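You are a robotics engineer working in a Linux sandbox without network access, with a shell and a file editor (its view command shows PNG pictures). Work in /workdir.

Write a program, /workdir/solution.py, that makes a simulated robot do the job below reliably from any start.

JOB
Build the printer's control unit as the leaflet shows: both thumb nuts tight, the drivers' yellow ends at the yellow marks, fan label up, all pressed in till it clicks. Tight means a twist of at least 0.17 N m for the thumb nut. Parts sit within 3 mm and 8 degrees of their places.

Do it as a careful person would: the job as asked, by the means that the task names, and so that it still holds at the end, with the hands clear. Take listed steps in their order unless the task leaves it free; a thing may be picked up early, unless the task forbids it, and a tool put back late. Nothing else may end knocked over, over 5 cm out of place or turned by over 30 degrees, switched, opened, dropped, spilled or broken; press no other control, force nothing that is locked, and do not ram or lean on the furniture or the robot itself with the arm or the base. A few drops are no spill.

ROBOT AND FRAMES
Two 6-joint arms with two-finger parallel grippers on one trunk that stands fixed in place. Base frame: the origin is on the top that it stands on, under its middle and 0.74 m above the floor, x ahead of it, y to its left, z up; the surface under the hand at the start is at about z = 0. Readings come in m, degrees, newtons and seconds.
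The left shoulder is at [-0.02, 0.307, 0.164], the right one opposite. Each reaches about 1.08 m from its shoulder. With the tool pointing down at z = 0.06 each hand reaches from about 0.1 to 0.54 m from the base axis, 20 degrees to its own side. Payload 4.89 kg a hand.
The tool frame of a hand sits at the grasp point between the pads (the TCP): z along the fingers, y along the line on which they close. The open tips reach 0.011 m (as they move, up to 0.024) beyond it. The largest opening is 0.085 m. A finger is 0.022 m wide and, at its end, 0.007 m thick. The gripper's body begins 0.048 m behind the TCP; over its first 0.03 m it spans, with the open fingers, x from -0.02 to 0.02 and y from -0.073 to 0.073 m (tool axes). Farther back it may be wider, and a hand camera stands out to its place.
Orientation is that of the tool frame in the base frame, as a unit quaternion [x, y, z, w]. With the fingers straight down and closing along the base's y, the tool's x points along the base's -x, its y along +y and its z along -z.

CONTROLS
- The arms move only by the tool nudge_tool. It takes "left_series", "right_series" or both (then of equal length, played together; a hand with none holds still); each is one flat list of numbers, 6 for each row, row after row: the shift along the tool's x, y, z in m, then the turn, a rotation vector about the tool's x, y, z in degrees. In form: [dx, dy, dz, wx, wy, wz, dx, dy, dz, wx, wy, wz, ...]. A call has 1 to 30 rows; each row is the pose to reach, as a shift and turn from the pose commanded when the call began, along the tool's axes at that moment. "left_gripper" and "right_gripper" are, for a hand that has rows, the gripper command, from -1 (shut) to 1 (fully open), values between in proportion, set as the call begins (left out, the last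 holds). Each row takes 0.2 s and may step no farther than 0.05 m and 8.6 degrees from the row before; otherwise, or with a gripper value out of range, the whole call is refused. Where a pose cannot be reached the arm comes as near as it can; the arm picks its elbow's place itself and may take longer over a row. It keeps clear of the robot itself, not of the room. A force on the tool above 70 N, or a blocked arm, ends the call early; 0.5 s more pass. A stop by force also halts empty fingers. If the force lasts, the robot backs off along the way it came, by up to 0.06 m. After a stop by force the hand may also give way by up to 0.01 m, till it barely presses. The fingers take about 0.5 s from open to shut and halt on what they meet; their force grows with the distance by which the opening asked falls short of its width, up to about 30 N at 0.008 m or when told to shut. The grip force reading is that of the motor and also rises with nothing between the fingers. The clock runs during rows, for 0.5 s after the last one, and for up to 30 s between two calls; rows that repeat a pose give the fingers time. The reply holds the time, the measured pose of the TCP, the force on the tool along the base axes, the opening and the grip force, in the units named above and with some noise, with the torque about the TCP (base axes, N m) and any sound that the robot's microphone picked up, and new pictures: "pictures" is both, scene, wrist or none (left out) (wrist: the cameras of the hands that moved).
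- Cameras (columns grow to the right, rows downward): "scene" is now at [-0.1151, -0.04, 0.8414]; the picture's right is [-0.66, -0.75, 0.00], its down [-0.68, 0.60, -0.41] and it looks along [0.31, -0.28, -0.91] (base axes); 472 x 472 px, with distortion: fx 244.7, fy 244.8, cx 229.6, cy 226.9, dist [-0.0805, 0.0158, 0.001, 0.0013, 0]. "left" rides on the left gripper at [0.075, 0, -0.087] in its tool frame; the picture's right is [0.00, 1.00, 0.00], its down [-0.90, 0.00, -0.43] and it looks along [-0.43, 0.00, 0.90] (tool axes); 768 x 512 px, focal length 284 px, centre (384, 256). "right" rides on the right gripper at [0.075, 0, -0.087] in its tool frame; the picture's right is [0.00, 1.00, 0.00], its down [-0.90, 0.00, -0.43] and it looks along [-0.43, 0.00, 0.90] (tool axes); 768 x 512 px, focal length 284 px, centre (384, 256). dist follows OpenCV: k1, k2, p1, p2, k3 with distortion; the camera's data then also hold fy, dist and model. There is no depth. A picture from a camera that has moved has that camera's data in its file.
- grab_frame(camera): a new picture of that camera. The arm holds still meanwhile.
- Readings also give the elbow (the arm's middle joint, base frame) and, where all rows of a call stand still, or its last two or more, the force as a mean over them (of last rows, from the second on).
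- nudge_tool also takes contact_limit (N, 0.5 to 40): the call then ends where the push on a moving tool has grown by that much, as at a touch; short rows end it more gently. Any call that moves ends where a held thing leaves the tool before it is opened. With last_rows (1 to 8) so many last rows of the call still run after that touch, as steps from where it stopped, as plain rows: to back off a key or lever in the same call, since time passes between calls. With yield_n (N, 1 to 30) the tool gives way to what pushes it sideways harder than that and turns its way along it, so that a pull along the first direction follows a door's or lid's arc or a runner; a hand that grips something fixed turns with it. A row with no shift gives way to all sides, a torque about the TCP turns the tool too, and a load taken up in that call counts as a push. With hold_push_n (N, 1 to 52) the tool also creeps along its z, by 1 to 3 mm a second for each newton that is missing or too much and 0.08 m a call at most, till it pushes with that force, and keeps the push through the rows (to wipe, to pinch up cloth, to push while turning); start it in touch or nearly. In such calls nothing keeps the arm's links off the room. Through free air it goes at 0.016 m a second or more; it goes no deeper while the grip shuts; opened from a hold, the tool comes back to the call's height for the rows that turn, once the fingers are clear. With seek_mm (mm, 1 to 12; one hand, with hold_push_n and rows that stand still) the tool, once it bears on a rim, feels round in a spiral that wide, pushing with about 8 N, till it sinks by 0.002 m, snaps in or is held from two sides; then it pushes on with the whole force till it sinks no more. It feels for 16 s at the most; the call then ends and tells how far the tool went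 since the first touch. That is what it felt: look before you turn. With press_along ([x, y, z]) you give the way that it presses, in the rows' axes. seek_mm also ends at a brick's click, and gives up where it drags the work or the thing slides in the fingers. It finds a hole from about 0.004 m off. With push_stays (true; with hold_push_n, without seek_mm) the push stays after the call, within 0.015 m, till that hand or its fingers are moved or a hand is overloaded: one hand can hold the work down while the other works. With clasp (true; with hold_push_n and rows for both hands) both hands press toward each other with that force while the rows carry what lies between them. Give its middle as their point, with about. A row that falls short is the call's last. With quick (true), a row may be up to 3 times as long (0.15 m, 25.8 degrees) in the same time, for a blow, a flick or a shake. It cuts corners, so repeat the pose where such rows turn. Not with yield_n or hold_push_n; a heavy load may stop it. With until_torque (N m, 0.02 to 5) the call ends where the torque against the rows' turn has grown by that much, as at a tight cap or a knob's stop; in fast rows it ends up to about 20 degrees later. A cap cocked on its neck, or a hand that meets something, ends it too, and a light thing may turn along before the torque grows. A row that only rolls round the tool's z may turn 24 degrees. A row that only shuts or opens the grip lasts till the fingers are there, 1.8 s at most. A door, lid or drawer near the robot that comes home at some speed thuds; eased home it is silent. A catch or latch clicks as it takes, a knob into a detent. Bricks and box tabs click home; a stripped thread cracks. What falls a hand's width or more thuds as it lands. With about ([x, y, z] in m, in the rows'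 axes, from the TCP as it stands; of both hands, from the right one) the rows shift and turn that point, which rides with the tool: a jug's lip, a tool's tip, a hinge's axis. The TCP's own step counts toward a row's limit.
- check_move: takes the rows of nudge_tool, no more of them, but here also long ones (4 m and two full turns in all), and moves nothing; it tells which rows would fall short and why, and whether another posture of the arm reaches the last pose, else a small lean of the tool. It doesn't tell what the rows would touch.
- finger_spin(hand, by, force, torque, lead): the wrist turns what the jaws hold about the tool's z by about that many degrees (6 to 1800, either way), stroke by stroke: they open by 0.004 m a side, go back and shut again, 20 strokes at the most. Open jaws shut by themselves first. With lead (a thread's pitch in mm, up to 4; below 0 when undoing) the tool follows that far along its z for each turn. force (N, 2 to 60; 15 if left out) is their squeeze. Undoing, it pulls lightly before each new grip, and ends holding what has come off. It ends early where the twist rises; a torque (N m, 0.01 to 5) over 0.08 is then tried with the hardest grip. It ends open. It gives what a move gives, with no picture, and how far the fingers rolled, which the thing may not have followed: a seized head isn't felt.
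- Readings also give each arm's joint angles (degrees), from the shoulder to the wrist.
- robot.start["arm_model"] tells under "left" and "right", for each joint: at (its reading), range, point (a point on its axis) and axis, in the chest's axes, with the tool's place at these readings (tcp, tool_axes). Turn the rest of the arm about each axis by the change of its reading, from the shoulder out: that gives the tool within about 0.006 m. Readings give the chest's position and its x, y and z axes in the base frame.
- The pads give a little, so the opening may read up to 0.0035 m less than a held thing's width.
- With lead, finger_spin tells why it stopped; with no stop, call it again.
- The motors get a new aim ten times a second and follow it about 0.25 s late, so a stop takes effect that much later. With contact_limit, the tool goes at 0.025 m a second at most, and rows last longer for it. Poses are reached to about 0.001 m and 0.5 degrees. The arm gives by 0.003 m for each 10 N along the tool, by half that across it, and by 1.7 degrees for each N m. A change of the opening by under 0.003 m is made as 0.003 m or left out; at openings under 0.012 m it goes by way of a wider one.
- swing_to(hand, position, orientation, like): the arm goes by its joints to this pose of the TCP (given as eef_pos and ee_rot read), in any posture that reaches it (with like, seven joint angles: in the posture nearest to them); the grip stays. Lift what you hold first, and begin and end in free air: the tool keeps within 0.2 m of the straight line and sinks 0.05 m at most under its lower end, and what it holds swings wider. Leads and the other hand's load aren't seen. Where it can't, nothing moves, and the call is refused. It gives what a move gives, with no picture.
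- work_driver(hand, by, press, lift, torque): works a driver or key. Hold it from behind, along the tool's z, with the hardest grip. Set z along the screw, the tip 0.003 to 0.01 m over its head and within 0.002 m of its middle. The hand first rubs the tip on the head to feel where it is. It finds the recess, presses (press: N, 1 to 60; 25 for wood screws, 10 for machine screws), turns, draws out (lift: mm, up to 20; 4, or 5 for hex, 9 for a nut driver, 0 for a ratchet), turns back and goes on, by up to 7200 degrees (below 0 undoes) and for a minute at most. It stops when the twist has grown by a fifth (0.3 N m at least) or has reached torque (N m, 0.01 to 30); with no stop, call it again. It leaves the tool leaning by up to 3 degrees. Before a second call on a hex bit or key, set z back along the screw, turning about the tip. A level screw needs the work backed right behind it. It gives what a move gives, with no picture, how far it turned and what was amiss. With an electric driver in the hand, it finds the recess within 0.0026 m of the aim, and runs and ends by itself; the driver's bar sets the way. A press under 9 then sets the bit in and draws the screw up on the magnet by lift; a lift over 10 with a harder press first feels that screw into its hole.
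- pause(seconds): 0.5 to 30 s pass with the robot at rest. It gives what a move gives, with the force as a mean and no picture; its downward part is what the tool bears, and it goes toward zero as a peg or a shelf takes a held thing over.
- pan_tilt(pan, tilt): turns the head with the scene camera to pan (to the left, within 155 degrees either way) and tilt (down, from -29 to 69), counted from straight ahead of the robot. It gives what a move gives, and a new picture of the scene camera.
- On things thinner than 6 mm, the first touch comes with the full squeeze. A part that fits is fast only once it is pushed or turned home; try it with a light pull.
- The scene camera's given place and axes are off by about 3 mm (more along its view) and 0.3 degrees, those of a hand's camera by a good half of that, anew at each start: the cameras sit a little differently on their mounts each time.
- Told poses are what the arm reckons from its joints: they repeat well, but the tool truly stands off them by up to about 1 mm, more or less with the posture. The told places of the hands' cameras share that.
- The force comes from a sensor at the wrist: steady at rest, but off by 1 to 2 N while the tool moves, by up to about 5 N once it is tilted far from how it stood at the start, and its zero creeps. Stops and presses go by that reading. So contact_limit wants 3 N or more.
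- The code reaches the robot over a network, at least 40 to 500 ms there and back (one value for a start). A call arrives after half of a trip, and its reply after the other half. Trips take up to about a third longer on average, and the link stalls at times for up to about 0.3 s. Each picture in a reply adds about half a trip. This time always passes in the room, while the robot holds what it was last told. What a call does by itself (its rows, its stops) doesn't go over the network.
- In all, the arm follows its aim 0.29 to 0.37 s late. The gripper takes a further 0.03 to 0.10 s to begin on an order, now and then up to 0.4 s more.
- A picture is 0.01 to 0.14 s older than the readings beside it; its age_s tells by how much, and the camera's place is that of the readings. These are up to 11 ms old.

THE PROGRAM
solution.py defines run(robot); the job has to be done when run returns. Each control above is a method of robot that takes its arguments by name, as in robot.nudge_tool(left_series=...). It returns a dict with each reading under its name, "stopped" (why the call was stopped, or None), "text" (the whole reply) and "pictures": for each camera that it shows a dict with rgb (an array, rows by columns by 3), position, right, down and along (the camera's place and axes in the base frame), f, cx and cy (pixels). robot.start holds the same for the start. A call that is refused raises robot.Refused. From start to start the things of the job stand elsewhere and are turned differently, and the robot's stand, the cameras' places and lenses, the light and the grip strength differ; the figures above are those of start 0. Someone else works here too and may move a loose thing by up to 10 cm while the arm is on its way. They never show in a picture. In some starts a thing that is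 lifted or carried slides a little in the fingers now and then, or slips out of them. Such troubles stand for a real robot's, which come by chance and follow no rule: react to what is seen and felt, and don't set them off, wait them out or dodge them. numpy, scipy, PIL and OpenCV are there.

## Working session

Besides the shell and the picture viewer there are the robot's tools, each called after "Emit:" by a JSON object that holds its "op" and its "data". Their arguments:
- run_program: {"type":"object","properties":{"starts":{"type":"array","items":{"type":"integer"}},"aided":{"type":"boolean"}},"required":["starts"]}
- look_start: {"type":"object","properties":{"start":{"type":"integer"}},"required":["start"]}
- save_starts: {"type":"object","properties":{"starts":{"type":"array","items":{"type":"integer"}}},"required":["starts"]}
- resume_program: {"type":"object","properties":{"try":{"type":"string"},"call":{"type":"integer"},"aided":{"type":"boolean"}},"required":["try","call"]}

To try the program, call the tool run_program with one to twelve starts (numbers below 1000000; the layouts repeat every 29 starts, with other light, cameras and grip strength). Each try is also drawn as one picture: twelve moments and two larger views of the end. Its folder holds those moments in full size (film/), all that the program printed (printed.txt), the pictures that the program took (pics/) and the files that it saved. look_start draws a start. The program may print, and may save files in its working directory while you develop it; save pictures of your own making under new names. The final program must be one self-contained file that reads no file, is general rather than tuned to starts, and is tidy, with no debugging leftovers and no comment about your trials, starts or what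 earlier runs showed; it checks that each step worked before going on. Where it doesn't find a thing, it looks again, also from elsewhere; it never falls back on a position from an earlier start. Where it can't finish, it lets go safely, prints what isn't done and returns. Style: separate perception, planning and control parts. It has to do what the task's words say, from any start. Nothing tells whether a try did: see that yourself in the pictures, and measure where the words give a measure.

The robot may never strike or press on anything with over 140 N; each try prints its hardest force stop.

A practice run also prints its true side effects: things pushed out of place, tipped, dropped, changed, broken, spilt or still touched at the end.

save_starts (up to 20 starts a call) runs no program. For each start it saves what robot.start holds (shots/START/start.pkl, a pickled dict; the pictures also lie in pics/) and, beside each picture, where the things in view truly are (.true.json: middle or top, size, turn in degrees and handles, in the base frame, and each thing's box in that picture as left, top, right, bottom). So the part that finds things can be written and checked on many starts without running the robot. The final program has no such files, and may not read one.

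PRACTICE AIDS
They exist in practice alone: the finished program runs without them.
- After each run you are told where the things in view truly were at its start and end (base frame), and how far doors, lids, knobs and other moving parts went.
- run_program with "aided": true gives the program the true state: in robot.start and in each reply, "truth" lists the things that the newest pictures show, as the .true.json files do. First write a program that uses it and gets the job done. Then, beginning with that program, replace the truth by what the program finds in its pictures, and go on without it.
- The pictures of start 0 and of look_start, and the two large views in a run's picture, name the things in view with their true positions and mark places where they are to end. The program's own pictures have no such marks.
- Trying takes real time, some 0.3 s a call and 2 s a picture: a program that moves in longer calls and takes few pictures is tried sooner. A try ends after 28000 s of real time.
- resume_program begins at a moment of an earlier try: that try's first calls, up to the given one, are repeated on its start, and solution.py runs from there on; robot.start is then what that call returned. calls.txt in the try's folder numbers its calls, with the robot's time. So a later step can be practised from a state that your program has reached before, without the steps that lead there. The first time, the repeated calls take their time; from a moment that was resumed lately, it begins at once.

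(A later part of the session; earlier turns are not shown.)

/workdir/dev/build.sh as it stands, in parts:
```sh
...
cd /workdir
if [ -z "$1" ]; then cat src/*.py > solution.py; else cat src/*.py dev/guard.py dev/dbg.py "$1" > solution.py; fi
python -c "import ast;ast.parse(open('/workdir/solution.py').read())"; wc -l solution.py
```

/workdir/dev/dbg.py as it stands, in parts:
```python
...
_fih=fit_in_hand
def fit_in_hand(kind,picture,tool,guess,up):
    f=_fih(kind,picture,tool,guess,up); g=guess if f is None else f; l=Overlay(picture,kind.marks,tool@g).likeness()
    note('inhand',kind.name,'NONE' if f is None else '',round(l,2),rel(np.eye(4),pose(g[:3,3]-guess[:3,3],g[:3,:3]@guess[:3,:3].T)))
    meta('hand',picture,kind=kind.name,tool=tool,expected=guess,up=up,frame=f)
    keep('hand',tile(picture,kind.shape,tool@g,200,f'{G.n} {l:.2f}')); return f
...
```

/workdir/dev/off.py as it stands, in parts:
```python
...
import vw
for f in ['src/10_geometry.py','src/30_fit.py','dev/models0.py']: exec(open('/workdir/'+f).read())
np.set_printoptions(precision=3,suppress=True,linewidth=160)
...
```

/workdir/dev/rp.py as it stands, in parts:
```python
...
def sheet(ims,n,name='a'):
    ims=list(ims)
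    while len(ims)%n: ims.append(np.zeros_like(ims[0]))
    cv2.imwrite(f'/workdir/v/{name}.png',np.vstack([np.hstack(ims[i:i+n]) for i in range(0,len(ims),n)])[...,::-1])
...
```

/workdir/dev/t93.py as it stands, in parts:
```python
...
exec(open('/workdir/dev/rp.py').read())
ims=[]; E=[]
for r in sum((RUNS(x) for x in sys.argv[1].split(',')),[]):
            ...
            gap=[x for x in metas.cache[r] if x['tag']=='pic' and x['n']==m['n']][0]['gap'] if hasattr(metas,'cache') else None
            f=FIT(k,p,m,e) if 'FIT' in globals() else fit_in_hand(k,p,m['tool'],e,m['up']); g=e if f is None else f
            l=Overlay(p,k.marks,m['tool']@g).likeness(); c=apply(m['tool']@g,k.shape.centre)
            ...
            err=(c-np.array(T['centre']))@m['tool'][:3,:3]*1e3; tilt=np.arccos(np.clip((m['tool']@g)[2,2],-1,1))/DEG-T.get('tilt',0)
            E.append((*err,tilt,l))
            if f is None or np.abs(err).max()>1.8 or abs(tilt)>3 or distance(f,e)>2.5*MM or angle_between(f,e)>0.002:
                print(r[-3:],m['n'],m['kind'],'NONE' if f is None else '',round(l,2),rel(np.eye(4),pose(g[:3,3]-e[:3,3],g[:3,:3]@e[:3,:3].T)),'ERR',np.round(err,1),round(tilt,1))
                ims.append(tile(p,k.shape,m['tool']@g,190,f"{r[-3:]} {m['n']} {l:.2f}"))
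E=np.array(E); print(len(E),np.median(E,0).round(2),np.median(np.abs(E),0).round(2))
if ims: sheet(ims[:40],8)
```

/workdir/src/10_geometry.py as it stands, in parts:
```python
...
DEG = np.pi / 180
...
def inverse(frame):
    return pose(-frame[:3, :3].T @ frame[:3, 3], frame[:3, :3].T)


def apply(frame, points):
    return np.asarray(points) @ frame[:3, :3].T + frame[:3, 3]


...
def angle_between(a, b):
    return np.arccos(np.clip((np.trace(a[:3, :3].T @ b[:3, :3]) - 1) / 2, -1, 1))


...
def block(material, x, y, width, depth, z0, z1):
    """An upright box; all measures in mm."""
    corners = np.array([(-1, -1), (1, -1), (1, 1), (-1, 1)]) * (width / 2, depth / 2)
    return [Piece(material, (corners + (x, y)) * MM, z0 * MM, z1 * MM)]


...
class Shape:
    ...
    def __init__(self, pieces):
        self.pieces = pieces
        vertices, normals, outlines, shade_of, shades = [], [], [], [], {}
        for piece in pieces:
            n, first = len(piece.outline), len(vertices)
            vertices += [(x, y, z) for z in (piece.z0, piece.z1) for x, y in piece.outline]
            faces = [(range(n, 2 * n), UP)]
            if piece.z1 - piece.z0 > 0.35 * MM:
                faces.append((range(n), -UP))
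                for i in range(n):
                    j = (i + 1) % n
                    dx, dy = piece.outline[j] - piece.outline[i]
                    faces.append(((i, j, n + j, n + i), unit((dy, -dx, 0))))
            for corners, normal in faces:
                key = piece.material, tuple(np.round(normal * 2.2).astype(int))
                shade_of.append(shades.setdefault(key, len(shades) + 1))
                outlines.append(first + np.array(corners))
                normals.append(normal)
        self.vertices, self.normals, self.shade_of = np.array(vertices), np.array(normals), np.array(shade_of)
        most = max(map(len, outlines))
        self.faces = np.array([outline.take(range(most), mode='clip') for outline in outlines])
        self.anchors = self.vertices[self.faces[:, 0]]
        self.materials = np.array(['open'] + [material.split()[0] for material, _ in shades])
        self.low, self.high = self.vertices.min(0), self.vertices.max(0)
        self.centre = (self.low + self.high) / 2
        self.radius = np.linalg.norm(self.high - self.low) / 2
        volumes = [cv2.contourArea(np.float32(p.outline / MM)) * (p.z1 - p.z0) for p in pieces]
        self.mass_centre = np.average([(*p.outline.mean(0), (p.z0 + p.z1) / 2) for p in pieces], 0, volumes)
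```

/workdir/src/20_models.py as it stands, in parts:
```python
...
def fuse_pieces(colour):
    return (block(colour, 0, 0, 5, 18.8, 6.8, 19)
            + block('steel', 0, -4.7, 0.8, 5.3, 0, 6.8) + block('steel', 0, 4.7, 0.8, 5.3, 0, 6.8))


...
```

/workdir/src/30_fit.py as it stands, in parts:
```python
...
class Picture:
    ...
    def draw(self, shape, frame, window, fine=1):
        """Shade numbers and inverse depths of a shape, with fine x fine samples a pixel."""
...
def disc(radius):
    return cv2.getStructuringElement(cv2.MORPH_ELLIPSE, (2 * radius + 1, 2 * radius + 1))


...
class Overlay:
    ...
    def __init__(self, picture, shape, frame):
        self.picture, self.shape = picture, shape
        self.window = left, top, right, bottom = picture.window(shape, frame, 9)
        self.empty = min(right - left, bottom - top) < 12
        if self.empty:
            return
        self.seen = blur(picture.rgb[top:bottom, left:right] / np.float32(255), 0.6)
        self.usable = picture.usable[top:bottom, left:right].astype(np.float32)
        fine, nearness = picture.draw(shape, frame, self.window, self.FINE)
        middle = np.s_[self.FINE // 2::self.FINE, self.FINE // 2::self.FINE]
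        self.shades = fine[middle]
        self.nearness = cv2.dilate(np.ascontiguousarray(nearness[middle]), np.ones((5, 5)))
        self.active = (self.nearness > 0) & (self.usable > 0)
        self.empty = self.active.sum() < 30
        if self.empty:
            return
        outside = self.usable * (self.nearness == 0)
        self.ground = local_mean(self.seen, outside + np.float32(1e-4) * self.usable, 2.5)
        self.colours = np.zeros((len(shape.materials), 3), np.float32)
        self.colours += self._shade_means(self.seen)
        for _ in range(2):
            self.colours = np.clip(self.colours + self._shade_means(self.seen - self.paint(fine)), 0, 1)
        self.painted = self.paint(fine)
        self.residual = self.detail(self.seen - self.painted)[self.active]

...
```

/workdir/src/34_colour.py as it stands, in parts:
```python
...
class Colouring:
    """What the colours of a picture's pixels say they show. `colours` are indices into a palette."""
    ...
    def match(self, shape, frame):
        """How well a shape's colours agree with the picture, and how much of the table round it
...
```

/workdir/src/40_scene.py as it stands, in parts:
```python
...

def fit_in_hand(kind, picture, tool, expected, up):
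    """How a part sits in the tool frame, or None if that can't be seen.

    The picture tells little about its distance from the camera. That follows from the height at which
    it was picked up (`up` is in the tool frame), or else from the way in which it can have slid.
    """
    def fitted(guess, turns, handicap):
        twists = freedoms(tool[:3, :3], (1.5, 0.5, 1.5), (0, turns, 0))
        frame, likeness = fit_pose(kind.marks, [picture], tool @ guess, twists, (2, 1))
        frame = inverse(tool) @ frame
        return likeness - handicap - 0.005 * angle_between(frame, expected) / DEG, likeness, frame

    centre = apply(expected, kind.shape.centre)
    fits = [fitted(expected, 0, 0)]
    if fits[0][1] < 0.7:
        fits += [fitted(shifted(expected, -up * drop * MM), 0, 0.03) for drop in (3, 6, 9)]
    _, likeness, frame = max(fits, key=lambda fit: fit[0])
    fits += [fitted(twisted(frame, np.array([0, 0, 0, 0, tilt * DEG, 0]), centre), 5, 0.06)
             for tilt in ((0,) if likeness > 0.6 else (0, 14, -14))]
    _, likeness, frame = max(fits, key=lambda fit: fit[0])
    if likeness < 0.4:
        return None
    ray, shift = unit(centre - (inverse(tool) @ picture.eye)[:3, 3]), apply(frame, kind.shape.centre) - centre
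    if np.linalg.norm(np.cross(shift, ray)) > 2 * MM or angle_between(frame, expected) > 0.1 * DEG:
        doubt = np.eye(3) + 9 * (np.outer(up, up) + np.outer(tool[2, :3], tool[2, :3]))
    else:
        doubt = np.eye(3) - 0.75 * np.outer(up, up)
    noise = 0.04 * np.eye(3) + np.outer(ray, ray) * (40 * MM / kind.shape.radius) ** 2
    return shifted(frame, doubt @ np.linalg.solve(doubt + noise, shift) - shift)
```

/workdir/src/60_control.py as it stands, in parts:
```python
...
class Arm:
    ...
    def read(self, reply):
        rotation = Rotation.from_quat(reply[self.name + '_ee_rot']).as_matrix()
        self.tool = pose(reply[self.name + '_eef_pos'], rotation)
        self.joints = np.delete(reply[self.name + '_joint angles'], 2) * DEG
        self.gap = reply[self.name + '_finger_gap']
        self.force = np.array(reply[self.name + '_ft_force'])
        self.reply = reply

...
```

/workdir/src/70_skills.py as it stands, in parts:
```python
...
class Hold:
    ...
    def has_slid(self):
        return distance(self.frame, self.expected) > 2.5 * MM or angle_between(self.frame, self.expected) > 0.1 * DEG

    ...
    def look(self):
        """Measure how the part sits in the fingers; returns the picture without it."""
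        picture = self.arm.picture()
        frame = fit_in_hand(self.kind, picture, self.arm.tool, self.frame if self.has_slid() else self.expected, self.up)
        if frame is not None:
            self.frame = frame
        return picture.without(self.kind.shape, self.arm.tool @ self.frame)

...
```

```bash
cd /workdir; python - <<'E'
import re
def sub(f,a,b,n=1):
    s=open(f).read(); assert s.count(a)>=1,(f,a); open(f,'w').write(s.replace(a,b) if n==0 else s.replace(a,b,n))
sub('src/10_geometry.py',"""        self.low, self.high = self.vertices.min(0)""","""        self.lettered = np.uint8([False] + ['lettering' in material for material, _ in shades])
        self.low, self.high = self.vertices.min(0)""")
sub('src/20_models.py',"""    return (block(colour, 0, 0, 5, 18.8, 6.8, 19)
""","""    return (block(colour, 0, 0, 5, 18.8, 6.8, 19) + block(colour + ' lettering', 0, 0, 4, 8, 19, 19.05)
""")
sub('src/30_fit.py',"""        self.usable = picture.usable[top:bottom, left:right].astype(np.float32)
        fine, nearness = picture.draw(shape, frame, self.window, self.FINE)
        middle = np.s_[self.FINE // 2::self.FINE, self.FINE // 2::self.FINE]
        self.shades = fine[middle]
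""","""        fine, nearness = picture.draw(shape, frame, self.window, self.FINE)
        middle = np.s_[self.FINE // 2::self.FINE, self.FINE // 2::self.FINE]
        self.shades = fine[middle]
        lettering = cv2.dilate(shape.lettered[self.shades], disc(2)) > 0
        self.usable = np.float32(picture.usable[top:bottom, left:right] & ~lettering)
""")
sub('src/40_scene.py',"""def fit_in_hand(kind, picture, tool, expected, up):""","""def fit_in_hand(kind, colouring, tool, expected, up):""")
sub('src/40_scene.py',"""        frame = inverse(tool) @ frame
        return likeness - handicap - 0.005 * angle_between(frame, expected) / DEG, likeness, frame

    centre = apply(expected, kind.shape.centre)
""","""        worth, frame = likeness + 0.6 * colouring.match(kind.shape, frame)[0], inverse(tool) @ frame
        return worth - handicap - 0.005 * angle_between(frame, expected) / DEG, likeness, frame

    picture, centre = colouring.picture, apply(expected, kind.shape.centre)
""")
sub('src/70_skills.py',"""        frame = fit_in_hand(self.kind, picture, self.arm.tool, self.frame if self.has_slid() else self.expected, self.up)
""","""        guess = self.frame if self.has_slid() else self.expected
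        frame = fit_in_hand(self.kind, Colouring(picture), self.arm.tool, guess, self.up)
""")
sub('dev/dbg.py',"""def fit_in_hand(kind,picture,tool,guess,up):
    f=_fih(kind,picture,tool,guess,up);""","""def fit_in_hand(kind,colouring,tool,guess,up):
    picture=colouring.picture; f=_fih(kind,colouring,tool,guess,up);""")
sub('dev/t93.py',"fit_in_hand(k,p,m['tool']","fit_in_hand(k,Colouring(p),m['tool']")
sub('dev/t93.py',"E.append((*err,tilt,l))","E.append((*err,tilt,l)); ag=Colouring(p).match(k.shape,m['tool']@g)[0]; K.setdefault(k.name,[]).append((l,ag))")
sub('dev/t93.py',"ims=[]; E=[]","ims=[]; E=[]; K={}; cv2.setNumThreads(1)")
sub('dev/t93.py',"round(l,2),rel","round(l,2),round(ag,2),rel")
sub('dev/t93.py',"if ims:","for k,v in K.items(): print(k,len(v),np.percentile(v,(5,50),axis=0).T.round(2).tolist())\nif ims:")
sub('dev/t93.py',"sheet(ims[:40],8)","sheet(ims[:40],8,os.environ.get('OUT','a'))")
E
(OUT=b python dev/t93.py 018 | sed 's/  */ /g' > /tmp/o18 &) ; python dev/t93.py 019 | sed 's/  */ /g'; sleep 5; cat /tmp/o18
```

```text
145 37 board 0.69 0.46 [-0.1 0.3 -0.1] [ 0. 0. -0.] ERR [-0.4 0.9 1.8] 0.3
145 38 board 0.71 0.46 [-0.1 0.2 -0.1] [ 0. 0. -0.] ERR [-0.1 0.6 1.9] 0.3
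145 249 relay 0.47 0.41 [3.5 0.3 3.2] [-0. 12.9 -0. ] ERR [ 1.2 -0.1 3.9] 11.8
145 318 relay 0.61 0.02 [0. 0.1 1. ] [0. 3.6 0. ] ERR [-1. 0.3 1.9] 2.4
145 351 relay NONE 0.12 0.56 [0. 0. 0.] [0. 0. 0.] ERR [ 0.7 -0.7 -0.1] -0.9
145 416 relay 0.61 -0.01 [-0.7 0.1 0.8] [-0. 1.8 -0. ] ERR [-0.8 0.8 1.2] 2.0
146 423 red fuse 0.89 0.21 [ 2.5 -0.1 2.2] [-0. 10.8 -0. ] ERR [ 1.5 -0.3 1.2] 11.0
146 573 fan bridge 0.47 0.91 [ 0. 0. -0.2] [ 0. -0. 0.] ERR [-0.4 0.4 2. ] 0.2
146 609 fan 0.59 0.29 [-0.1 -0. 0.2] [-0. -0. -0.] ERR [ -1.1 -0.1 -53.7] 0.3
146 610 fan 0.65 0.28 [-0.1 -0. 0.2] [-0. -0. -0.] ERR [ -1.3 0.1 -48.1] 0.3
148 59 radio 0.55 0.52 [-3. 1.7 8.3] [-0. -8.3 -0. ] ERR [ 1.4 4.4 -1.8] -75.8
148 60 radio 0.58 0.46 [-2. 1.5 8.6] [ 0. -3.3 -0. ] ERR [ 0.1 4.7 -1.9] -79.1
148 71 radio NONE 0.25 0.05 [0. 0. 0.] [0. 0. 0.] ERR [ 1.2 3.9 -10.1] -80.8
148 131 relay NONE 0.06 0.57 [0. 0. 0.] [0. 0. 0.] ERR [ 0.4 0.1 -0.1] -0.8
148 201 relay NONE -0.0 0.06 [0. 0. 0.] [0. 0. 0.] ERR [ 0.1 -0. 3.4] 0.1
148 244 terminal block 0.67 0.4 [0.5 0.3 0.3] [0. 2.8 0. ] ERR [ 0.3 -0.1 -0.4] 2.1
148 358 blue fuse 0.84 0.12 [ 1.9 -0.2 1.1] [-0. 10. 0.] ERR [ 1.5 -0.4 -0.4] 9.9
148 428 fan bridge 0.46 0.9 [ 0. 0.2 -0.1] [-0. -0. -0.] ERR [ 0.3 0.2 -59.5] 0.3
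148 453 fan 0.59 0.3 [-0. 0.3 0.1] [-0. 0. 0.] ERR [ -0.5 0.2 -64.9] 0.5
148 454 fan 0.62 0.32 [-0.1 0.3 0.1] [-0. -0. -0.] ERR [ -0.6 0.5 -48.1] 0.3
150 296 relay 0.42 0.33 [-1.1 -0.5 0.7] [0. 0.4 0. ] ERR [-1.1 -0.4 1.3] 0.2
150 323 relay NONE 0.24 0.61 [0. 0. 0.] [0. 0. 0.] ERR [-0.6 -0.4 0.4] 0.2
150 490 blue fuse 0.67 0.19 [4.1 0.1 2.9] [ 0. 14.5 0. ] ERR [ 1.7 -0.3 2.5] 14.6
150 543 fan bridge 0.65 0.88 [-0.6 -0.3 0.4] [-0. -0. 0.] ERR [ 114.3 -101.2 10.3] -96.7
150 556 fan bridge 0.45 0.9 [-0.2 0.2 -0.2] [-0. -0. 0.] ERR [ 0.3 0.6 -58.3] 0.1
150 557 fan bridge 0.45 0.92 [-0.2 0.2 -0.2] [ 0. -0. -0.] ERR [ -0.2 -0.5 -26.4] 0.1
150 591 fan 0.64 0.38 [-0.3 0.1 0.3] [ 0. -0. 0.] ERR [ -0.3 1.3 -52.6] 0.0
150 592 fan 0.69 0.4 [-0.3 0.1 0.3] [ 0. -0. -0.] ERR [ -0.1 0.3 -46.8] 0.0
151 257 relay NONE 0.31 0.57 [0. 0. 0.] [0. 0. 0.] ERR [-0.3 -0.2 0.3] -0.8
152 20 board 0.59 0.45 [-0.2 2.6 0.4] [ 0. -0. 0.] ERR [-0.1 0. 0.2] 0.3
152 21 board 0.57 0.44 [-0.2 2.6 0.5] [ 0. -0. -0.] ERR [-0.8 0.2 0.1] 0.3
152 262 relay NONE 0.15 0.61 [0. 0. 0.] [0. 0. 0.] ERR [-0.7 0.1 0.3] 0.4
152 354 relay NONE -0.2 0.6 [0. 0. 0.] [0. 0. 0.] ERR [-0.8 -0.4 -0.1] 0.2
152 433 terminal block 0.59 0.85 [-0.2 0.1 -1.9] [-0. 8.2 -0. ] ERR [-1.1 0.3 0.6] 8.1
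152 541 blue fuse 0.66 0.33 [2.5 0.1 2. ] [-0. 10.6 -0. ] ERR [1.2 0.2 2. ] 9.3
152 574 blue fuse 0.68 0.09 [-4.4 0.5 -4.7] [ -0. -19.7 -0. ] ERR [-2.4 0.5 -1.8] 18.5
152 608 blue fuse NONE 0.28 0.04 [0. 0. 0.] [0. 0. 0.] ERR [ 0.5 0.1 -0.5] -0.6
152 624 fan bridge 0.64 0.87 [-0.4 -0.1 0.3] [-0. 0. 0.] ERR [ 38.9 -129.1 -77.1] -96.8
152 635 fan bridge 0.46 0.9 [-0.1 -0. -0.2] [-0. -0. -0.] ERR [ 1.1 0.9 -59.6] 0.2
152 671 fan 0.6 0.34 [-0.2 0. 0.1] [-0. -0. -0.] ERR [ 1.3 1.5 -64.5] 0.2
152 672 fan 0.63 0.35 [-0.2 0. 0.1] [0. 0. 0.] ERR [ -0.1 0. -58.5] 0.2
226 [-0.36 0.1 0.3 0.14 0.71] [0.48 0.33 0.49 0.26 0.71]
board 12 [[0.58, 0.67], [0.42, 0.49]]
radio 48 [[0.56, 0.76], [0.08, 0.29]]
relay 49 [[0.02, 0.65], [-0.19, 0.47]]
terminal block 21 [[0.55, 0.73], [0.12, 0.41]]
red fuse 33 [[0.62, 0.83], [-0.42, 0.01]]
blue fuse 33 [[0.62, 0.79], [-0.11, 0.05]]
fan bridge 18 [[0.44, 0.46], [0.74, 0.9]]
fan 12 [[0.59, 0.64], [0.29, 0.35]]
120 20 board 0.66 0.56 [ 0.3 0.4 -0.1] [0. 3.5 0. ] ERR [-0.4 0.2 -0.3] -0.6
120 21 board 0.65 0.55 [0.4 0.3 0. ] [ 0. 3.6 -0. ] ERR [-0.2 -0.8 0.3] -0.7
120 50 driver 0.43 0.02 [-0.9 -0.1 -0.3] [-0. -0. 0.] ERR [-1.9 -0.5 -0.3] -0.8
130 20 board 0.76 0.6 [0.6 0. 6.4] [ 0. -1. -0.] ERR [0.5 0. 0.1] -0.1
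130 21 board 0.76 0.6 [0.5 0. 6.3] [-0. -1.1 0. ] ERR [-0.3 0.4 -0.5] 0.0
131 19 board 0.63 0.51 [-0.9 -0.8 0.5] [ 0. -0. 0.] ERR [-0.2 -0.8 2.3] 0.2
131 84 driver 0.77 0.4 [ 0.1 -0.6 0.1] [-0. -0. -0.] ERR [ 0. -0.8 0.7] 6.9
131 204 driver 0.78 -0.19 [-0.3 -0. -0. ] [-0. 0. 0.] ERR [-1.2 0.5 1.5] -6.5
133 21 board 0.76 0.45 [ 0.7 -0. -0.8] [0. 0. 0.] ERR [1.9 0.7 2. ] 0.1
133 232 radio 0.85 0.59 [-10.4 0.1 -2.3] [ -0. -27.9 0. ] ERR [-2.4 -0.5 -0.1] 27.6
133 233 radio 0.81 0.57 [-10.2 0. -1.2] [ 0. -26.1 0. ] ERR [-2.4 0.1 0.9] 26.0
133 265 radio 0.91 0.59 [-11.2 0.1 -1.4] [ 0. -28.7 -0. ] ERR [-3.2 -0.5 1.4] 28.9
133 275 radio 0.74 0.29 [-0.7 0.1 -0.5] [0. 0. 0.] ERR [-0.4 0.4 0.7] -6.9
136 153 radio 0.71 0.16 [-0.8 1.4 0.4] [-0. 1.5 0. ] ERR [ 1.8 1.8 -2.3] -9.8
137 55 driver 0.85 -0.02 [-0.3 0.1 0.3] [-0. 0.9 0. ] ERR [-1. -0.3 1.6] -0.2
138 209 radio 0.77 0.52 [-0.2 0. 4.5] [-0. 0. -0.] ERR [-1.2 0.3 1.5] 0.1
138 210 radio 0.7 0.27 [ 0.1 -0. 4.3] [ 0. -0. 0.] ERR [-0.1 0.7 1.5] 0.1
175 [-0.25 0.01 0.27 0.05 0.77] [0.39 0.28 0.4 0.28 0.77]
board 20 [[0.63, 0.7], [0.42, 0.48]]
driver 123 [[0.67, 0.79], [-0.19, 0.04]]
radio 32 [[0.59, 0.77], [0.19, 0.46]]
```

```bash
cd /workdir; wc -l src/*; cat src/60_control.py
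```

```text
   141 src/10_geometry.py
   397 src/20_models.py
   254 src/30_fit.py
    19 src/32_camera.py
   174 src/34_colour.py
   139 src/38_survey.py
   145 src/40_scene.py
   421 src/50_planning.py
   163 src/60_control.py
   238 src/70_skills.py
   111 src/80_job.py
  2202 total


# =============================================================================
# Control: moving the arms and reading their sensors
# =============================================================================

class Trouble(Exception):
    """A step didn't go as planned."""


def between(a, b, share):
    rotation = Rotation.from_rotvec(share * Rotation.from_matrix(a[:3, :3].T @ b[:3, :3]).as_rotvec())
    return pose(a[:3, 3] + share * (b[:3, 3] - a[:3, 3]), a[:3, :3] @ rotation.as_matrix())


def paced(path, stride, swing=5 * DEG, eased=False):
    """Poses along a path (without its first one) that lie at most a stride and a swing apart."""
    marks = np.cumsum([0] + [max(distance(a, b) / stride, angle_between(a, b) / swing) + 1e-9
                             for a, b in zip(path, path[1:])])
    count = int(marks[-1] * (1.34 if eased else 1)) + 1
    shares = np.arange(1, count + 1) / count
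    if eased:
        shares = np.interp(shares, (0, 0.25, 0.75, 1), (0, 1 / 6, 5 / 6, 1))
    places = np.interp(shares * marks[-1], marks, np.arange(len(path)))
    firsts = np.minimum(places.astype(int), len(path) - 2)
    return [between(path[i], path[i + 1], place - i) for i, place in zip(firsts, places)]


def at_height(frame, z):
    return shifted(frame, UP * (z - frame[2, 3]))


class Arm:
    """One arm with its gripper and hand camera. `tool` is the measured pose, `aim` the commanded one."""
    PARKED = {'left': (-8, -25, 115, 90, 90, 0), 'right': (-163, -10, 112, 102, 90, -60)}
    GIVE = np.array([0.15, 0.15, 0.3]) * MM  # for each newton along the tool's axes

    def __init__(self, robot, name):
        self.robot, self.name, self.other = robot, name, None
        self.chain = Chain(name, robot.start)
        self.park_joints = np.array(self.PARKED[name]) * DEG
        self.park_pose, self.parked = self.chain.tool(self.park_joints), np.vstack(self.chain.spheres(self.park_joints))
        self.read(robot.start)
        self.aim, self.clicked = self.tool, False
        self.camera = HandCamera(Picture.from_reply(robot.start['pictures'][name]), self.tool, self.gap)

    def read(self, reply):
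        rotation = Rotation.from_quat(reply[self.name + '_ee_rot']).as_matrix()
        self.tool = pose(reply[self.name + '_eef_pos'], rotation)
        self.joints = np.delete(reply[self.name + '_joint angles'], 2) * DEG
        self.gap = reply[self.name + '_finger_gap']
        self.force = np.array(reply[self.name + '_ft_force'])
        self.reply = reply

    def call(self, control, **arguments):
        try:
            self.read(getattr(self.robot, control)(**arguments))
        except self.robot.Refused as refusal:
            raise Trouble(f'{control} was refused: {refusal}') from refusal
        self.clicked |= bool(re.search('heard:.*(snap|click)', self.reply['text']))

    def spheres(self):
        return np.vstack(self.chain.spheres(self.joints))

    def is_parked(self):
        return np.abs(self.joints - self.park_joints).max() < 5 * DEG

    def picture(self):
        """The newest picture of the hand camera; it is taken now unless the last move brought one."""
        reply = self.reply if self.name in self.reply['pictures'] else self.robot.grab_frame(camera=self.name)
        spheres = np.vstack([*self.chain.spheres(self.joints)[:3], self.other.spheres()])
        picture = Picture.from_reply(reply['pictures'][self.name])
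        return self.camera.corrected(picture, self.tool, self.gap, spheres + (0, 0, 0, 9 * MM))

    def follow(self, tools, gap=None, look=False, pressing=False, **options):
        """Send the tool through these poses; False if a contact limit ended that early."""
        if gap is not None:
            options[self.name + '_gripper'] = float(np.clip(2 * gap / FULL_GAP - 1, -1, 1))
        while tools:
            moves = [inverse(self.aim) @ tool for tool in tools[:30]]
            moves = list(itertools.takewhile(lambda move: angle_between(move, np.eye(4)) < 160 * DEG, moves))
            rows = [(*move[:3, 3], *Rotation.from_matrix(move[:3, :3]).as_rotvec(degrees=True)) for move in moves]
            goal, tools = tools[len(moves) - 1], tools[len(moves):]
            if look and not tools:
                options['pictures'] = 'wrist'
            self.call('nudge_tool', **{self.name + '_series': np.ravel(rows).tolist()}, **options)
            stopped, miss = self.reply['stopped'], distance(goal, self.tool)
            arrived = miss < 2 * MM and angle_between(goal, self.tool) < 1 * DEG
            self.aim = self.tool if stopped else goal if pressing else between(goal, self.tool, 0.5 if arrived else 1)
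            if stopped and 'contact_limit' in options:
                return False
            if stopped or miss > 20 * MM:
                raise Trouble(f'the {self.name} arm did not get there ({stopped})')
        return True

    def grip(self, gap):
        self.follow([self.aim], gap=gap)

    def line(self, goal, stride=10 * MM):
        self.follow(paced([self.aim, goal], stride))

    def creep(self, *path, look=False):
        """Go along a path slowly enough to stop at an obstacle."""
        if not self.follow(paced([self.aim, *path], 5 * MM) + [path[-1]], contact_limit=8, look=look):
            raise Trouble(f'the {self.name} hand met something')

    def reach(self, goal, look=False):
        """Go over a nearby goal and gently down to it."""
        top = max(self.aim[2, 3], goal[2, 3])
        self.creep(at_height(self.aim, top), at_height(goal, top), goal, look=look)

    def touch_down(self, z):
        """Sink till the hand or what it holds bears on something, to height z at most; tells whether it does."""
        return not self.follow(paced([self.aim, at_height(self.aim, z)], 1.2 * MM), contact_limit=4)

    def press(self, forces):
        """Push down with these forces in turn till there is a click, and ease off."""
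        for force in forces:
            if not self.clicked:
                axes = self.tool[:3, :3]
                goal = shifted(self.tool, -axes @ (self.GIVE * axes[2]) * force - UP * MM)
                self.follow(paced([self.aim, goal], 2 * MM) + [goal], pressing=True)
        self.line(self.tool, 4 * MM)

    def spin(self, torque, lead):
        """Screw on what is between the fingers; tells whether it came tight."""
        for _ in range(6):
            self.call('finger_spin', hand=self.name, by=1800, lead=lead / MM, torque=torque)
            self.aim = self.tool
            if self.reply['stopped']:
                break
        return 'rose to the torque' in str(self.reply['stopped'])

    def fly(self, legs, **options):
        """Go quickly along several paths in turn, with a short halt at the end of each."""
        tools, goal = [], legs[-1][-1]
        for leg in legs:
            if len(leg) > 2 or distance(*leg) > 1 * MM or angle_between(*leg) > 1 * DEG:
                tools += paced(leg, 70 * MM, 16 * DEG, eased=True) + leg[-1:]
        self.follow(tools + [goal], quick=True, **options)
        if angle_between(goal, self.tool) > 4 * DEG:
            raise Trouble(f'the {self.name} arm did not turn as it should')

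    def cross(self, goal, terrain, load=None, gap=None, look=False):
        points = hand_points(self.gap, load if gap is None else hand_points(gap))
        route = plan_route(self.chain, self.aim, goal, terrain, points, self.other.spheres())
        if route is None:
            raise Trouble(f'no way for the {self.name} arm')
        legs = [[self.aim, route[0]], route, [route[-1], goal]]
        if gap is not None and gap > self.gap + 3 * MM and distance(self.aim, route[0]) > 2 * MM:
            self.fly(legs[:1])
            legs = legs[1:]
        self.fly(legs, gap=gap, look=look)

    def travel(self, goal, terrain, load=None, gap=None, look=False):
        """Rise, cross over and come down at the goal, with the other arm out of the way.
        The load is points in the tool frame."""
        if not self.other.is_parked():
            self.other.cross(self.other.park_pose, terrain)
        self.cross(goal, terrain, load, gap, look)

    def can_travel(self, goal, terrain):
        return plan_route(self.chain, self.aim, goal, terrain, hand_points(FULL_GAP), self.other.parked) is not None
```

```bash
cd /workdir; cat src/70_skills.py src/80_job.py
```

```text
# =============================================================================
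# Control: looking, picking, placing and fastening
# =============================================================================

NUT_TORQUE, NUT_LEAD = 0.23, 0.8 * MM
PROBES = sorted(itertools.product(np.arange(-4, 5) * 0.7 * MM, np.arange(-2, 3) * 0.7 * MM),
                key=lambda offset: np.hypot(offset[0], 1.6 * offset[1]))[1:29]


class Hold:
    """A part in a hand; `frame` is its pose in the tool frame."""

    def __init__(self, arm, thing, grasp):
        self.arm, self.thing, self.kind, self.grasp, self.up = arm, thing, thing.kind, grasp, arm.tool[2, :3]
        miss = inverse(arm.tool) @ thing.frame @ grasp.frame
        centred = pose(miss[:3, 3] * (1, 0, 1), turn(1, np.arctan2(miss[0, 2], miss[0, 0])))
        self.frame = self.expected = centred @ inverse(grasp.frame)

    def points(self):
        return apply(self.frame, edge_points(self.kind.shape, 12 * MM))

    def tool_for(self, place, lift=0.0):
        return shifted(place, UP * lift) @ inverse(self.frame)

    def height_over(self, place):
        return (self.arm.tool @ self.frame)[2, 3] - place[2, 3]

    def has_slid(self):
        return distance(self.frame, self.expected) > 2.5 * MM or angle_between(self.frame, self.expected) > 0.1 * DEG

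    def check(self):
        width = self.grasp.width
        if not max(0 if self.grasp.rough else width - 3.5 * MM, 1 * MM) < self.arm.gap < width + 2.5 * MM:
            raise Trouble(f'the {self.kind.name} is not in the fingers as it should be')

    def look(self):
        """Measure how the part sits in the fingers; returns the picture without it."""
        picture = self.arm.picture()
        guess = self.frame if self.has_slid() else self.expected
        frame = fit_in_hand(self.kind, Colouring(picture), self.arm.tool, guess, self.up)
        if frame is not None:
            self.frame = frame
        return picture.without(self.kind.shape, self.arm.tool @ self.frame)

    def carry(self, place, terrain):
        """Bring the part over a place and take a picture there."""
        over = terrain.lifted(self.tool_for(place), hand_points(self.arm.gap, self.points()))
        self.arm.travel(over, terrain, load=self.points(), look=True)

    def is_walled(self):
        """Whether the part resists a small shift sideways, as it does in its opening."""
        arm, start, force = self.arm, self.arm.aim, self.arm.force
        arm.follow([start @ pose((0, 2 * MM, 0))] * 2, pressing=True)
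        resistance = (arm.force - force) @ start[:3, 1]
        arm.line(start)
        return resistance < -2.5

    def is_in(self, seat):
        """Whether the part has got past the rim of its opening."""
        excess = self.height_over(seat) - self.kind.fit.catch
        return excess < 0 if abs(excess) > (4 if self.has_slid() else 0.8) * MM else self.is_walled()

    def feel_round(self):
        """Tap on the rim all round till the part sinks; tells whether it did."""
        arm, rim = self.arm, self.arm.tool
        across = rim[:3, 1]
        for x, y in PROBES:
            over = shifted(rim, x * np.cross(UP, across) + y * across + UP * MM)
            arm.follow([at_height(arm.aim, over[2, 3])] * 2 + [over] * 2
                       + paced([over, shifted(over, -UP * 3.2 * MM)], 1.7 * MM), pressing=True)
            self.check()
            if arm.tool[2, 3] < rim[2, 3] - 1.6 * MM:
                return True
        arm.line(shifted(rim, UP * 2 * MM))
        return False

    def feed(self, seat, short):
        """Lower the part into its opening, at most to `short` above its seat."""
        for _ in range(3):
            self.arm.touch_down(self.tool_for(seat, short or -2.5 * MM)[2, 3])
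            self.check()
            if self.is_in(seat):
                return True
            if not self.feel_round():
                break
        return False


class Cell:
    """Both arms at the table, with what is known of it."""
    SURVEY_OFFSETS = np.array([(0, 0, 0), (-35, 45, 0), (-15, -45, -20), (-55, 0, 20)]) * MM

    def __init__(self, robot):
        self.arms = left, right = Arm(robot, 'left'), Arm(robot, 'right')
        left.other, right.other = right, left
        self.scene = Scene([arm.chain.shoulder for arm in self.arms])
        self.offsets, self.hold = itertools.cycle(self.SURVEY_OFFSETS), None

    def survey(self):
        """Look the whole table over, each time from other places."""
        terrain, offset, pictures = self.scene.terrain(), next(self.offsets), []
        for name, tool in SURVEY_VIEWS:
            arm = next(arm for arm in self.arms if arm.name == name)
            view = terrain.lifted(shifted(tool, offset), hand_points(FULL_GAP))
            if arm.can_travel(view, terrain):
                arm.travel(view, terrain, gap=FULL_GAP, look=True)
                pictures.append(arm.picture())
        if not self.scene.remap(pictures):
            raise Trouble('the chassis is not in sight')
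        picture = self.look_at(self.scene.unit.seat(BOARD_ON_CHASSIS)[:3, 3], 0.2)
        if not self.scene.unit.refit(picture, BOARD_ON_CHASSIS):
            raise Trouble('the chassis is not where it seemed to be')

    def look_at(self, point, reach, avoid=None):
        terrain = self.scene.terrain()
        for arm, tool in itertools.islice(views_of(point, reach, self.arms, terrain, avoid), 12):
            if arm.can_travel(tool, terrain):
                arm.travel(tool, terrain, gap=FULL_GAP, look=True)
                return arm.picture()
        raise Trouble('no camera gets a view')

    def examine(self, thing):
        """Look closely at a thing, from a second side if in doubt; tells whether it is there."""
        colourings = []
        for _ in range(2):
            avoid = colourings[0].picture.eye[:3, 3] if colourings else None
            picture = self.look_at(thing.centre, 0.14 + 0.55 * thing.kind.shape.radius, avoid)
            colourings.append(self.scene.learn(picture))
            sighting = thing.relocate(colourings, 14 * MM, trust=0)
            if sighting.is_convincing or sighting.worth < 1:
                break
        return sighting.is_convincing

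    def things_like(self, kind):
        """The things of a kind: those that are known, then those that a close look confirms."""
        yield from reversed(self.scene.known(kind))
        for thing in self.scene.suspects(kind):
            if self.examine(thing):
                self.scene.add(thing)
                yield thing

    def pick(self, planner, transfer):
        """Take a part after a last look; False if it lies otherwise than was planned for."""
        thing, arm, grasp, terrain = planner.thing, transfer.arm, transfer.grasp, self.scene.terrain()
        planned, gap = thing.frame, grasp.width + 2 * SIDE_ROOM
        arm.travel(lookout(planned @ grasp.frame, terrain), terrain, gap=FULL_GAP, look=True)
        if not thing.relocate([self.scene.learn(arm.picture())], 8 * MM, trust=0.15).is_convincing:
            if not self.examine(thing):
                raise Trouble(f'the {thing.kind.name} is not where it was')
        tool = thing.frame @ grasp.frame
        if (distance(planned, thing.frame) > 15 * MM or angle_between(planned, thing.frame) > 20 * DEG
                or planned[2, :3] @ thing.frame[2, :3] < np.cos(3 * DEG) or planner.room(arm, tool, gap) < -1 * MM):
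            return False
        arm.travel(backed_off(tool, thing.kind), terrain, gap=gap)
        arm.creep(tool)
        arm.grip(0)
        hold = Hold(arm, thing, grasp)
        hold.check()
        self.hold = hold
        self.scene.loose.remove(thing)
        arm.line(shifted(arm.aim, UP * 20 * MM))
        hold.check()
        return True

    def let_go(self, room):
        arm, kind = self.hold.arm, self.hold.kind
        arm.grip(min(arm.gap + 2 * room, FULL_GAP))
        self.hold = None
        arm.line(backed_off(arm.aim, kind))

    def set_down(self, place):
        """Put the held part on the table."""
        hold = self.hold
        hold.carry(place, self.scene.terrain())
        self.scene.learn(hold.look())
        doubt = (6 if hold.has_slid() or hold.grasp.rough else 3) * MM
        hold.arm.reach(hold.tool_for(place, doubt))
        hold.arm.touch_down(hold.tool_for(place, -doubt)[2, 3])
        self.let_go(SIDE_ROOM)
        self.scene.loose.append(Thing(hold.kind, hold.kind.settled(place)))

    def insert(self, base, offset):
        """Bring the held part into an opening of the unit or the stand, by what the hand camera sees of
        both and then by touch. Returns how far the fingers have to keep it from going home."""
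        hold, arm, kind = self.hold, self.hold.arm, self.hold.kind
        hold.carry(base.seat(offset), self.scene.terrain())
        for height, again in ((9 * MM, True), (3.5 * MM, False), (3.5 * MM, False)):
            hold.check()
            if not base.refit(hold.look(), offset):
                raise Trouble(f'the {base.kind.name} is not where it was')
            seat, terrain = base.seat(offset), self.scene.terrain()
            short = max(-terrain.room_at_work(hold.tool_for(seat), hold.grasp.width + 2 * RELEASE_ROOM), 0)
            if short > allowed_shortfall(kind) + 1.5 * MM or arm.chain.solve(hold.tool_for(seat)) is None:
                raise Trouble(f'the {kind.name} has slid too far in the fingers')
            short = min(short, allowed_shortfall(kind)) if short > 1 * MM else 0
            arm.reach(hold.tool_for(seat, kind.fit.travel + height + 2 * MM * hold.has_slid()), look=again)
            arm.clicked = False
            if not again and hold.feed(seat, short):
                return short
        raise Trouble(f'the {kind.name} does not go in')

    def bear_on(self, step):
        """Set the fingertips on a part in its seat. Returns the arm and how high the part stands over
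        its seat; None if the fingers meet nothing."""
        kind, seat, terrain = step.kind, self.scene.unit.seat(step.seat), self.scene.terrain()
        arms = sorted(self.arms, key=lambda arm: arm.is_parked())
        presses = TransferPlanner(arms, self.scene, Thing(kind, seat), [seat]).presses()
        arm, tool = next(((arm, tool) for arm, tool in presses if arm.can_travel(tool, terrain)), (None, None))
        if arm is None:
            raise Trouble(f'no hand gets on top of the {kind.name}')
        arm.travel(shifted(tool, UP * 25 * MM), terrain, gap=kind.fit.spread)
        arm.reach(shifted(tool, UP * (kind.fit.travel + 2 * MM)))
        return arm, tool if arm.touch_down(tool[2, 3] - 4 * MM) else None

    def put_aside(self):
        """Put the held part down in the open, turned as it was picked up."""
        hold, terrain = self.hold, self.scene.terrain()
        planner = TransferPlanner(self.arms, self.scene, hold.thing, [hold.thing.frame])
        places = itertools.islice(planner.open_places(hold.arm, hold.grasp), 20)
        hold.frame = hold.expected
        self.set_down(next((place for place in places if hold.arm.can_travel(hold.tool_for(place), terrain)),
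                           hold.thing.frame))

    def free_hands(self):
        """Put down what a hand holds, and lift the hands clear."""
        if self.hold and self.hold.arm.gap > 1 * MM:
            self.put_aside()
        self.hold = None
        for arm in self.arms:
            if arm.tool[2, 3] < 0.12:
                arm.grip(min(arm.gap + 2 * RELEASE_ROOM, FULL_GAP))
                arm.line(arm.aim @ pose((0, 0, -30 * MM)))
            clear = arm.aim.copy()
            clear[0, 3], clear[2, 3] = min(clear[0, 3], 0.55), max(clear[2, 3], 0.17)
            if distance(clear, arm.aim) > 5 * MM and arm.chain.solve(clear) is not None:
                arm.line(clear, 20 * MM)


# =============================================================================
# The job: the leaflet's steps, one after the other
# =============================================================================

class Task:
    """One step of the leaflet. After any trouble it looks the table over anew and tries again."""
    ATTEMPTS, TRANSFERS = 8, 9

    def __init__(self, cell, step):
        self.cell, self.scene, self.step, self.kind = cell, cell.scene, step, step.kind
        self.failures, self.is_fast = Counter(), False

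    def carry_out(self):
        """Tells whether the part is in its place and fast."""
        for attempt in range(self.ATTEMPTS):
            try:
                if attempt or self.scene.unit is None:
                    self.cell.free_hands()
                    self.cell.survey()
                for _ in range(self.TRANSFERS):
                    if self.step in self.scene.done:
                        self.secure()
                        return True
                    self.move_on()
            except Trouble as trouble:
                print(f'{self.kind.name}: {trouble}')
        return False

    def plan(self):
        """The planner and transfer for some part of the kind, and what the part is bound for."""
        stand = next(self.cell.things_like(STAND), None) if self.kind in FUSES else None
        for thing in self.cell.things_like(self.kind):
            base, offsets = (stand, HOLDERS) if stand and not thing.raised else (self.scene.unit, [self.step.seat])
            planner = TransferPlanner(self.cell.arms, self.scene, thing, [base.seat(offset) for offset in offsets])
            shunned = [key for key, count in self.failures.items() if count > 1]
            transfer = planner.next_transfer(shunned) or (planner.next_transfer() if shunned else None)
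            if transfer:
                return planner, transfer, base
        raise Trouble(f'no {self.kind.name} is in sight and within reach')

    def move_on(self):
        """Pick the part up and put it on the table, in the fuse stand or in its seat."""
        planner, transfer, base = self.plan()
        offset = inverse(base.frame) @ transfer.target
        self.failures[transfer.key] += 1
        if self.cell.pick(planner, transfer):
            if not transfer.final:
                self.cell.set_down(transfer.target)
            elif base is self.scene.unit:
                self.seat_part(offset)
            else:
                self.cell.insert(base, offset)
                self.cell.let_go(SIDE_ROOM)
                self.scene.loose.append(Thing(self.kind, base.seat(offset), raised=True))
        self.failures[transfer.key] -= 1

    def seat_part(self, offset):
        cell, hold, arm = self.cell, self.cell.hold, self.cell.hold.arm
        short = cell.insert(self.scene.unit, offset)
        if self.kind is BOARD:
            arm.press([8])
            self.is_fast = True
        elif self.kind is not NUT and not short:
            arm.press([14, 24, 34, 44])
            if not arm.clicked and not hold.is_walled():
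                raise Trouble(f'the {self.kind.name} is not in its opening')
        self.scene.tick_off(self.step)
        if self.kind is NUT:
            cell.hold = None
            self.is_fast = arm.spin(NUT_TORQUE, NUT_LEAD)
            arm.line(backed_off(arm.aim, NUT))
        else:
            self.is_fast |= arm.clicked
            cell.let_go(RELEASE_ROOM)

    def secure(self):
        """Make sure that a part in its seat is fast: a nut tight and down, any other part pressed home."""
        if self.is_fast and self.kind is not NUT:
            return
        arm, tool = self.cell.bear_on(self.step)
        if tool is None:
            self.scene.take_back()
            raise Trouble(f'the {self.kind.name} is not in its seat')
        if self.kind is not NUT:
            arm.clicked = False
            arm.press([24, 36, 48])
            self.is_fast = True
        height = arm.tool[2, 3] - tool[2, 3]
        arm.line(shifted(tool, UP * 20 * MM))
        if (arm.clicked and self.kind is not NUT) or (self.is_fast and height < 2 * MM):
            return
        self.is_fast = False
        if self.kind is not NUT:
            self.scene.take_back()
            raise Trouble(f'the {self.kind.name} does not go home')
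        arm.grip(34 * MM)
        arm.reach(shifted(tool, UP * (height + NUT.fit.floor - NUT.fit.top - 1.5 * MM)))
        self.is_fast = arm.spin(NUT_TORQUE, NUT_LEAD)
        raise Trouble('the thumb nut has to be checked again')


def run(robot):
    cell = Cell(robot)
    undone = list(itertools.dropwhile(lambda step: Task(cell, step).carry_out(), LEAFLET))
    try:
        cell.free_hands()
    except Trouble as trouble:
        print(f'The hands may not be clear: {trouble}')
    print('Not done: ' + ', '.join(step.kind.name for step in undone) if undone else 'The control unit is built.')
```

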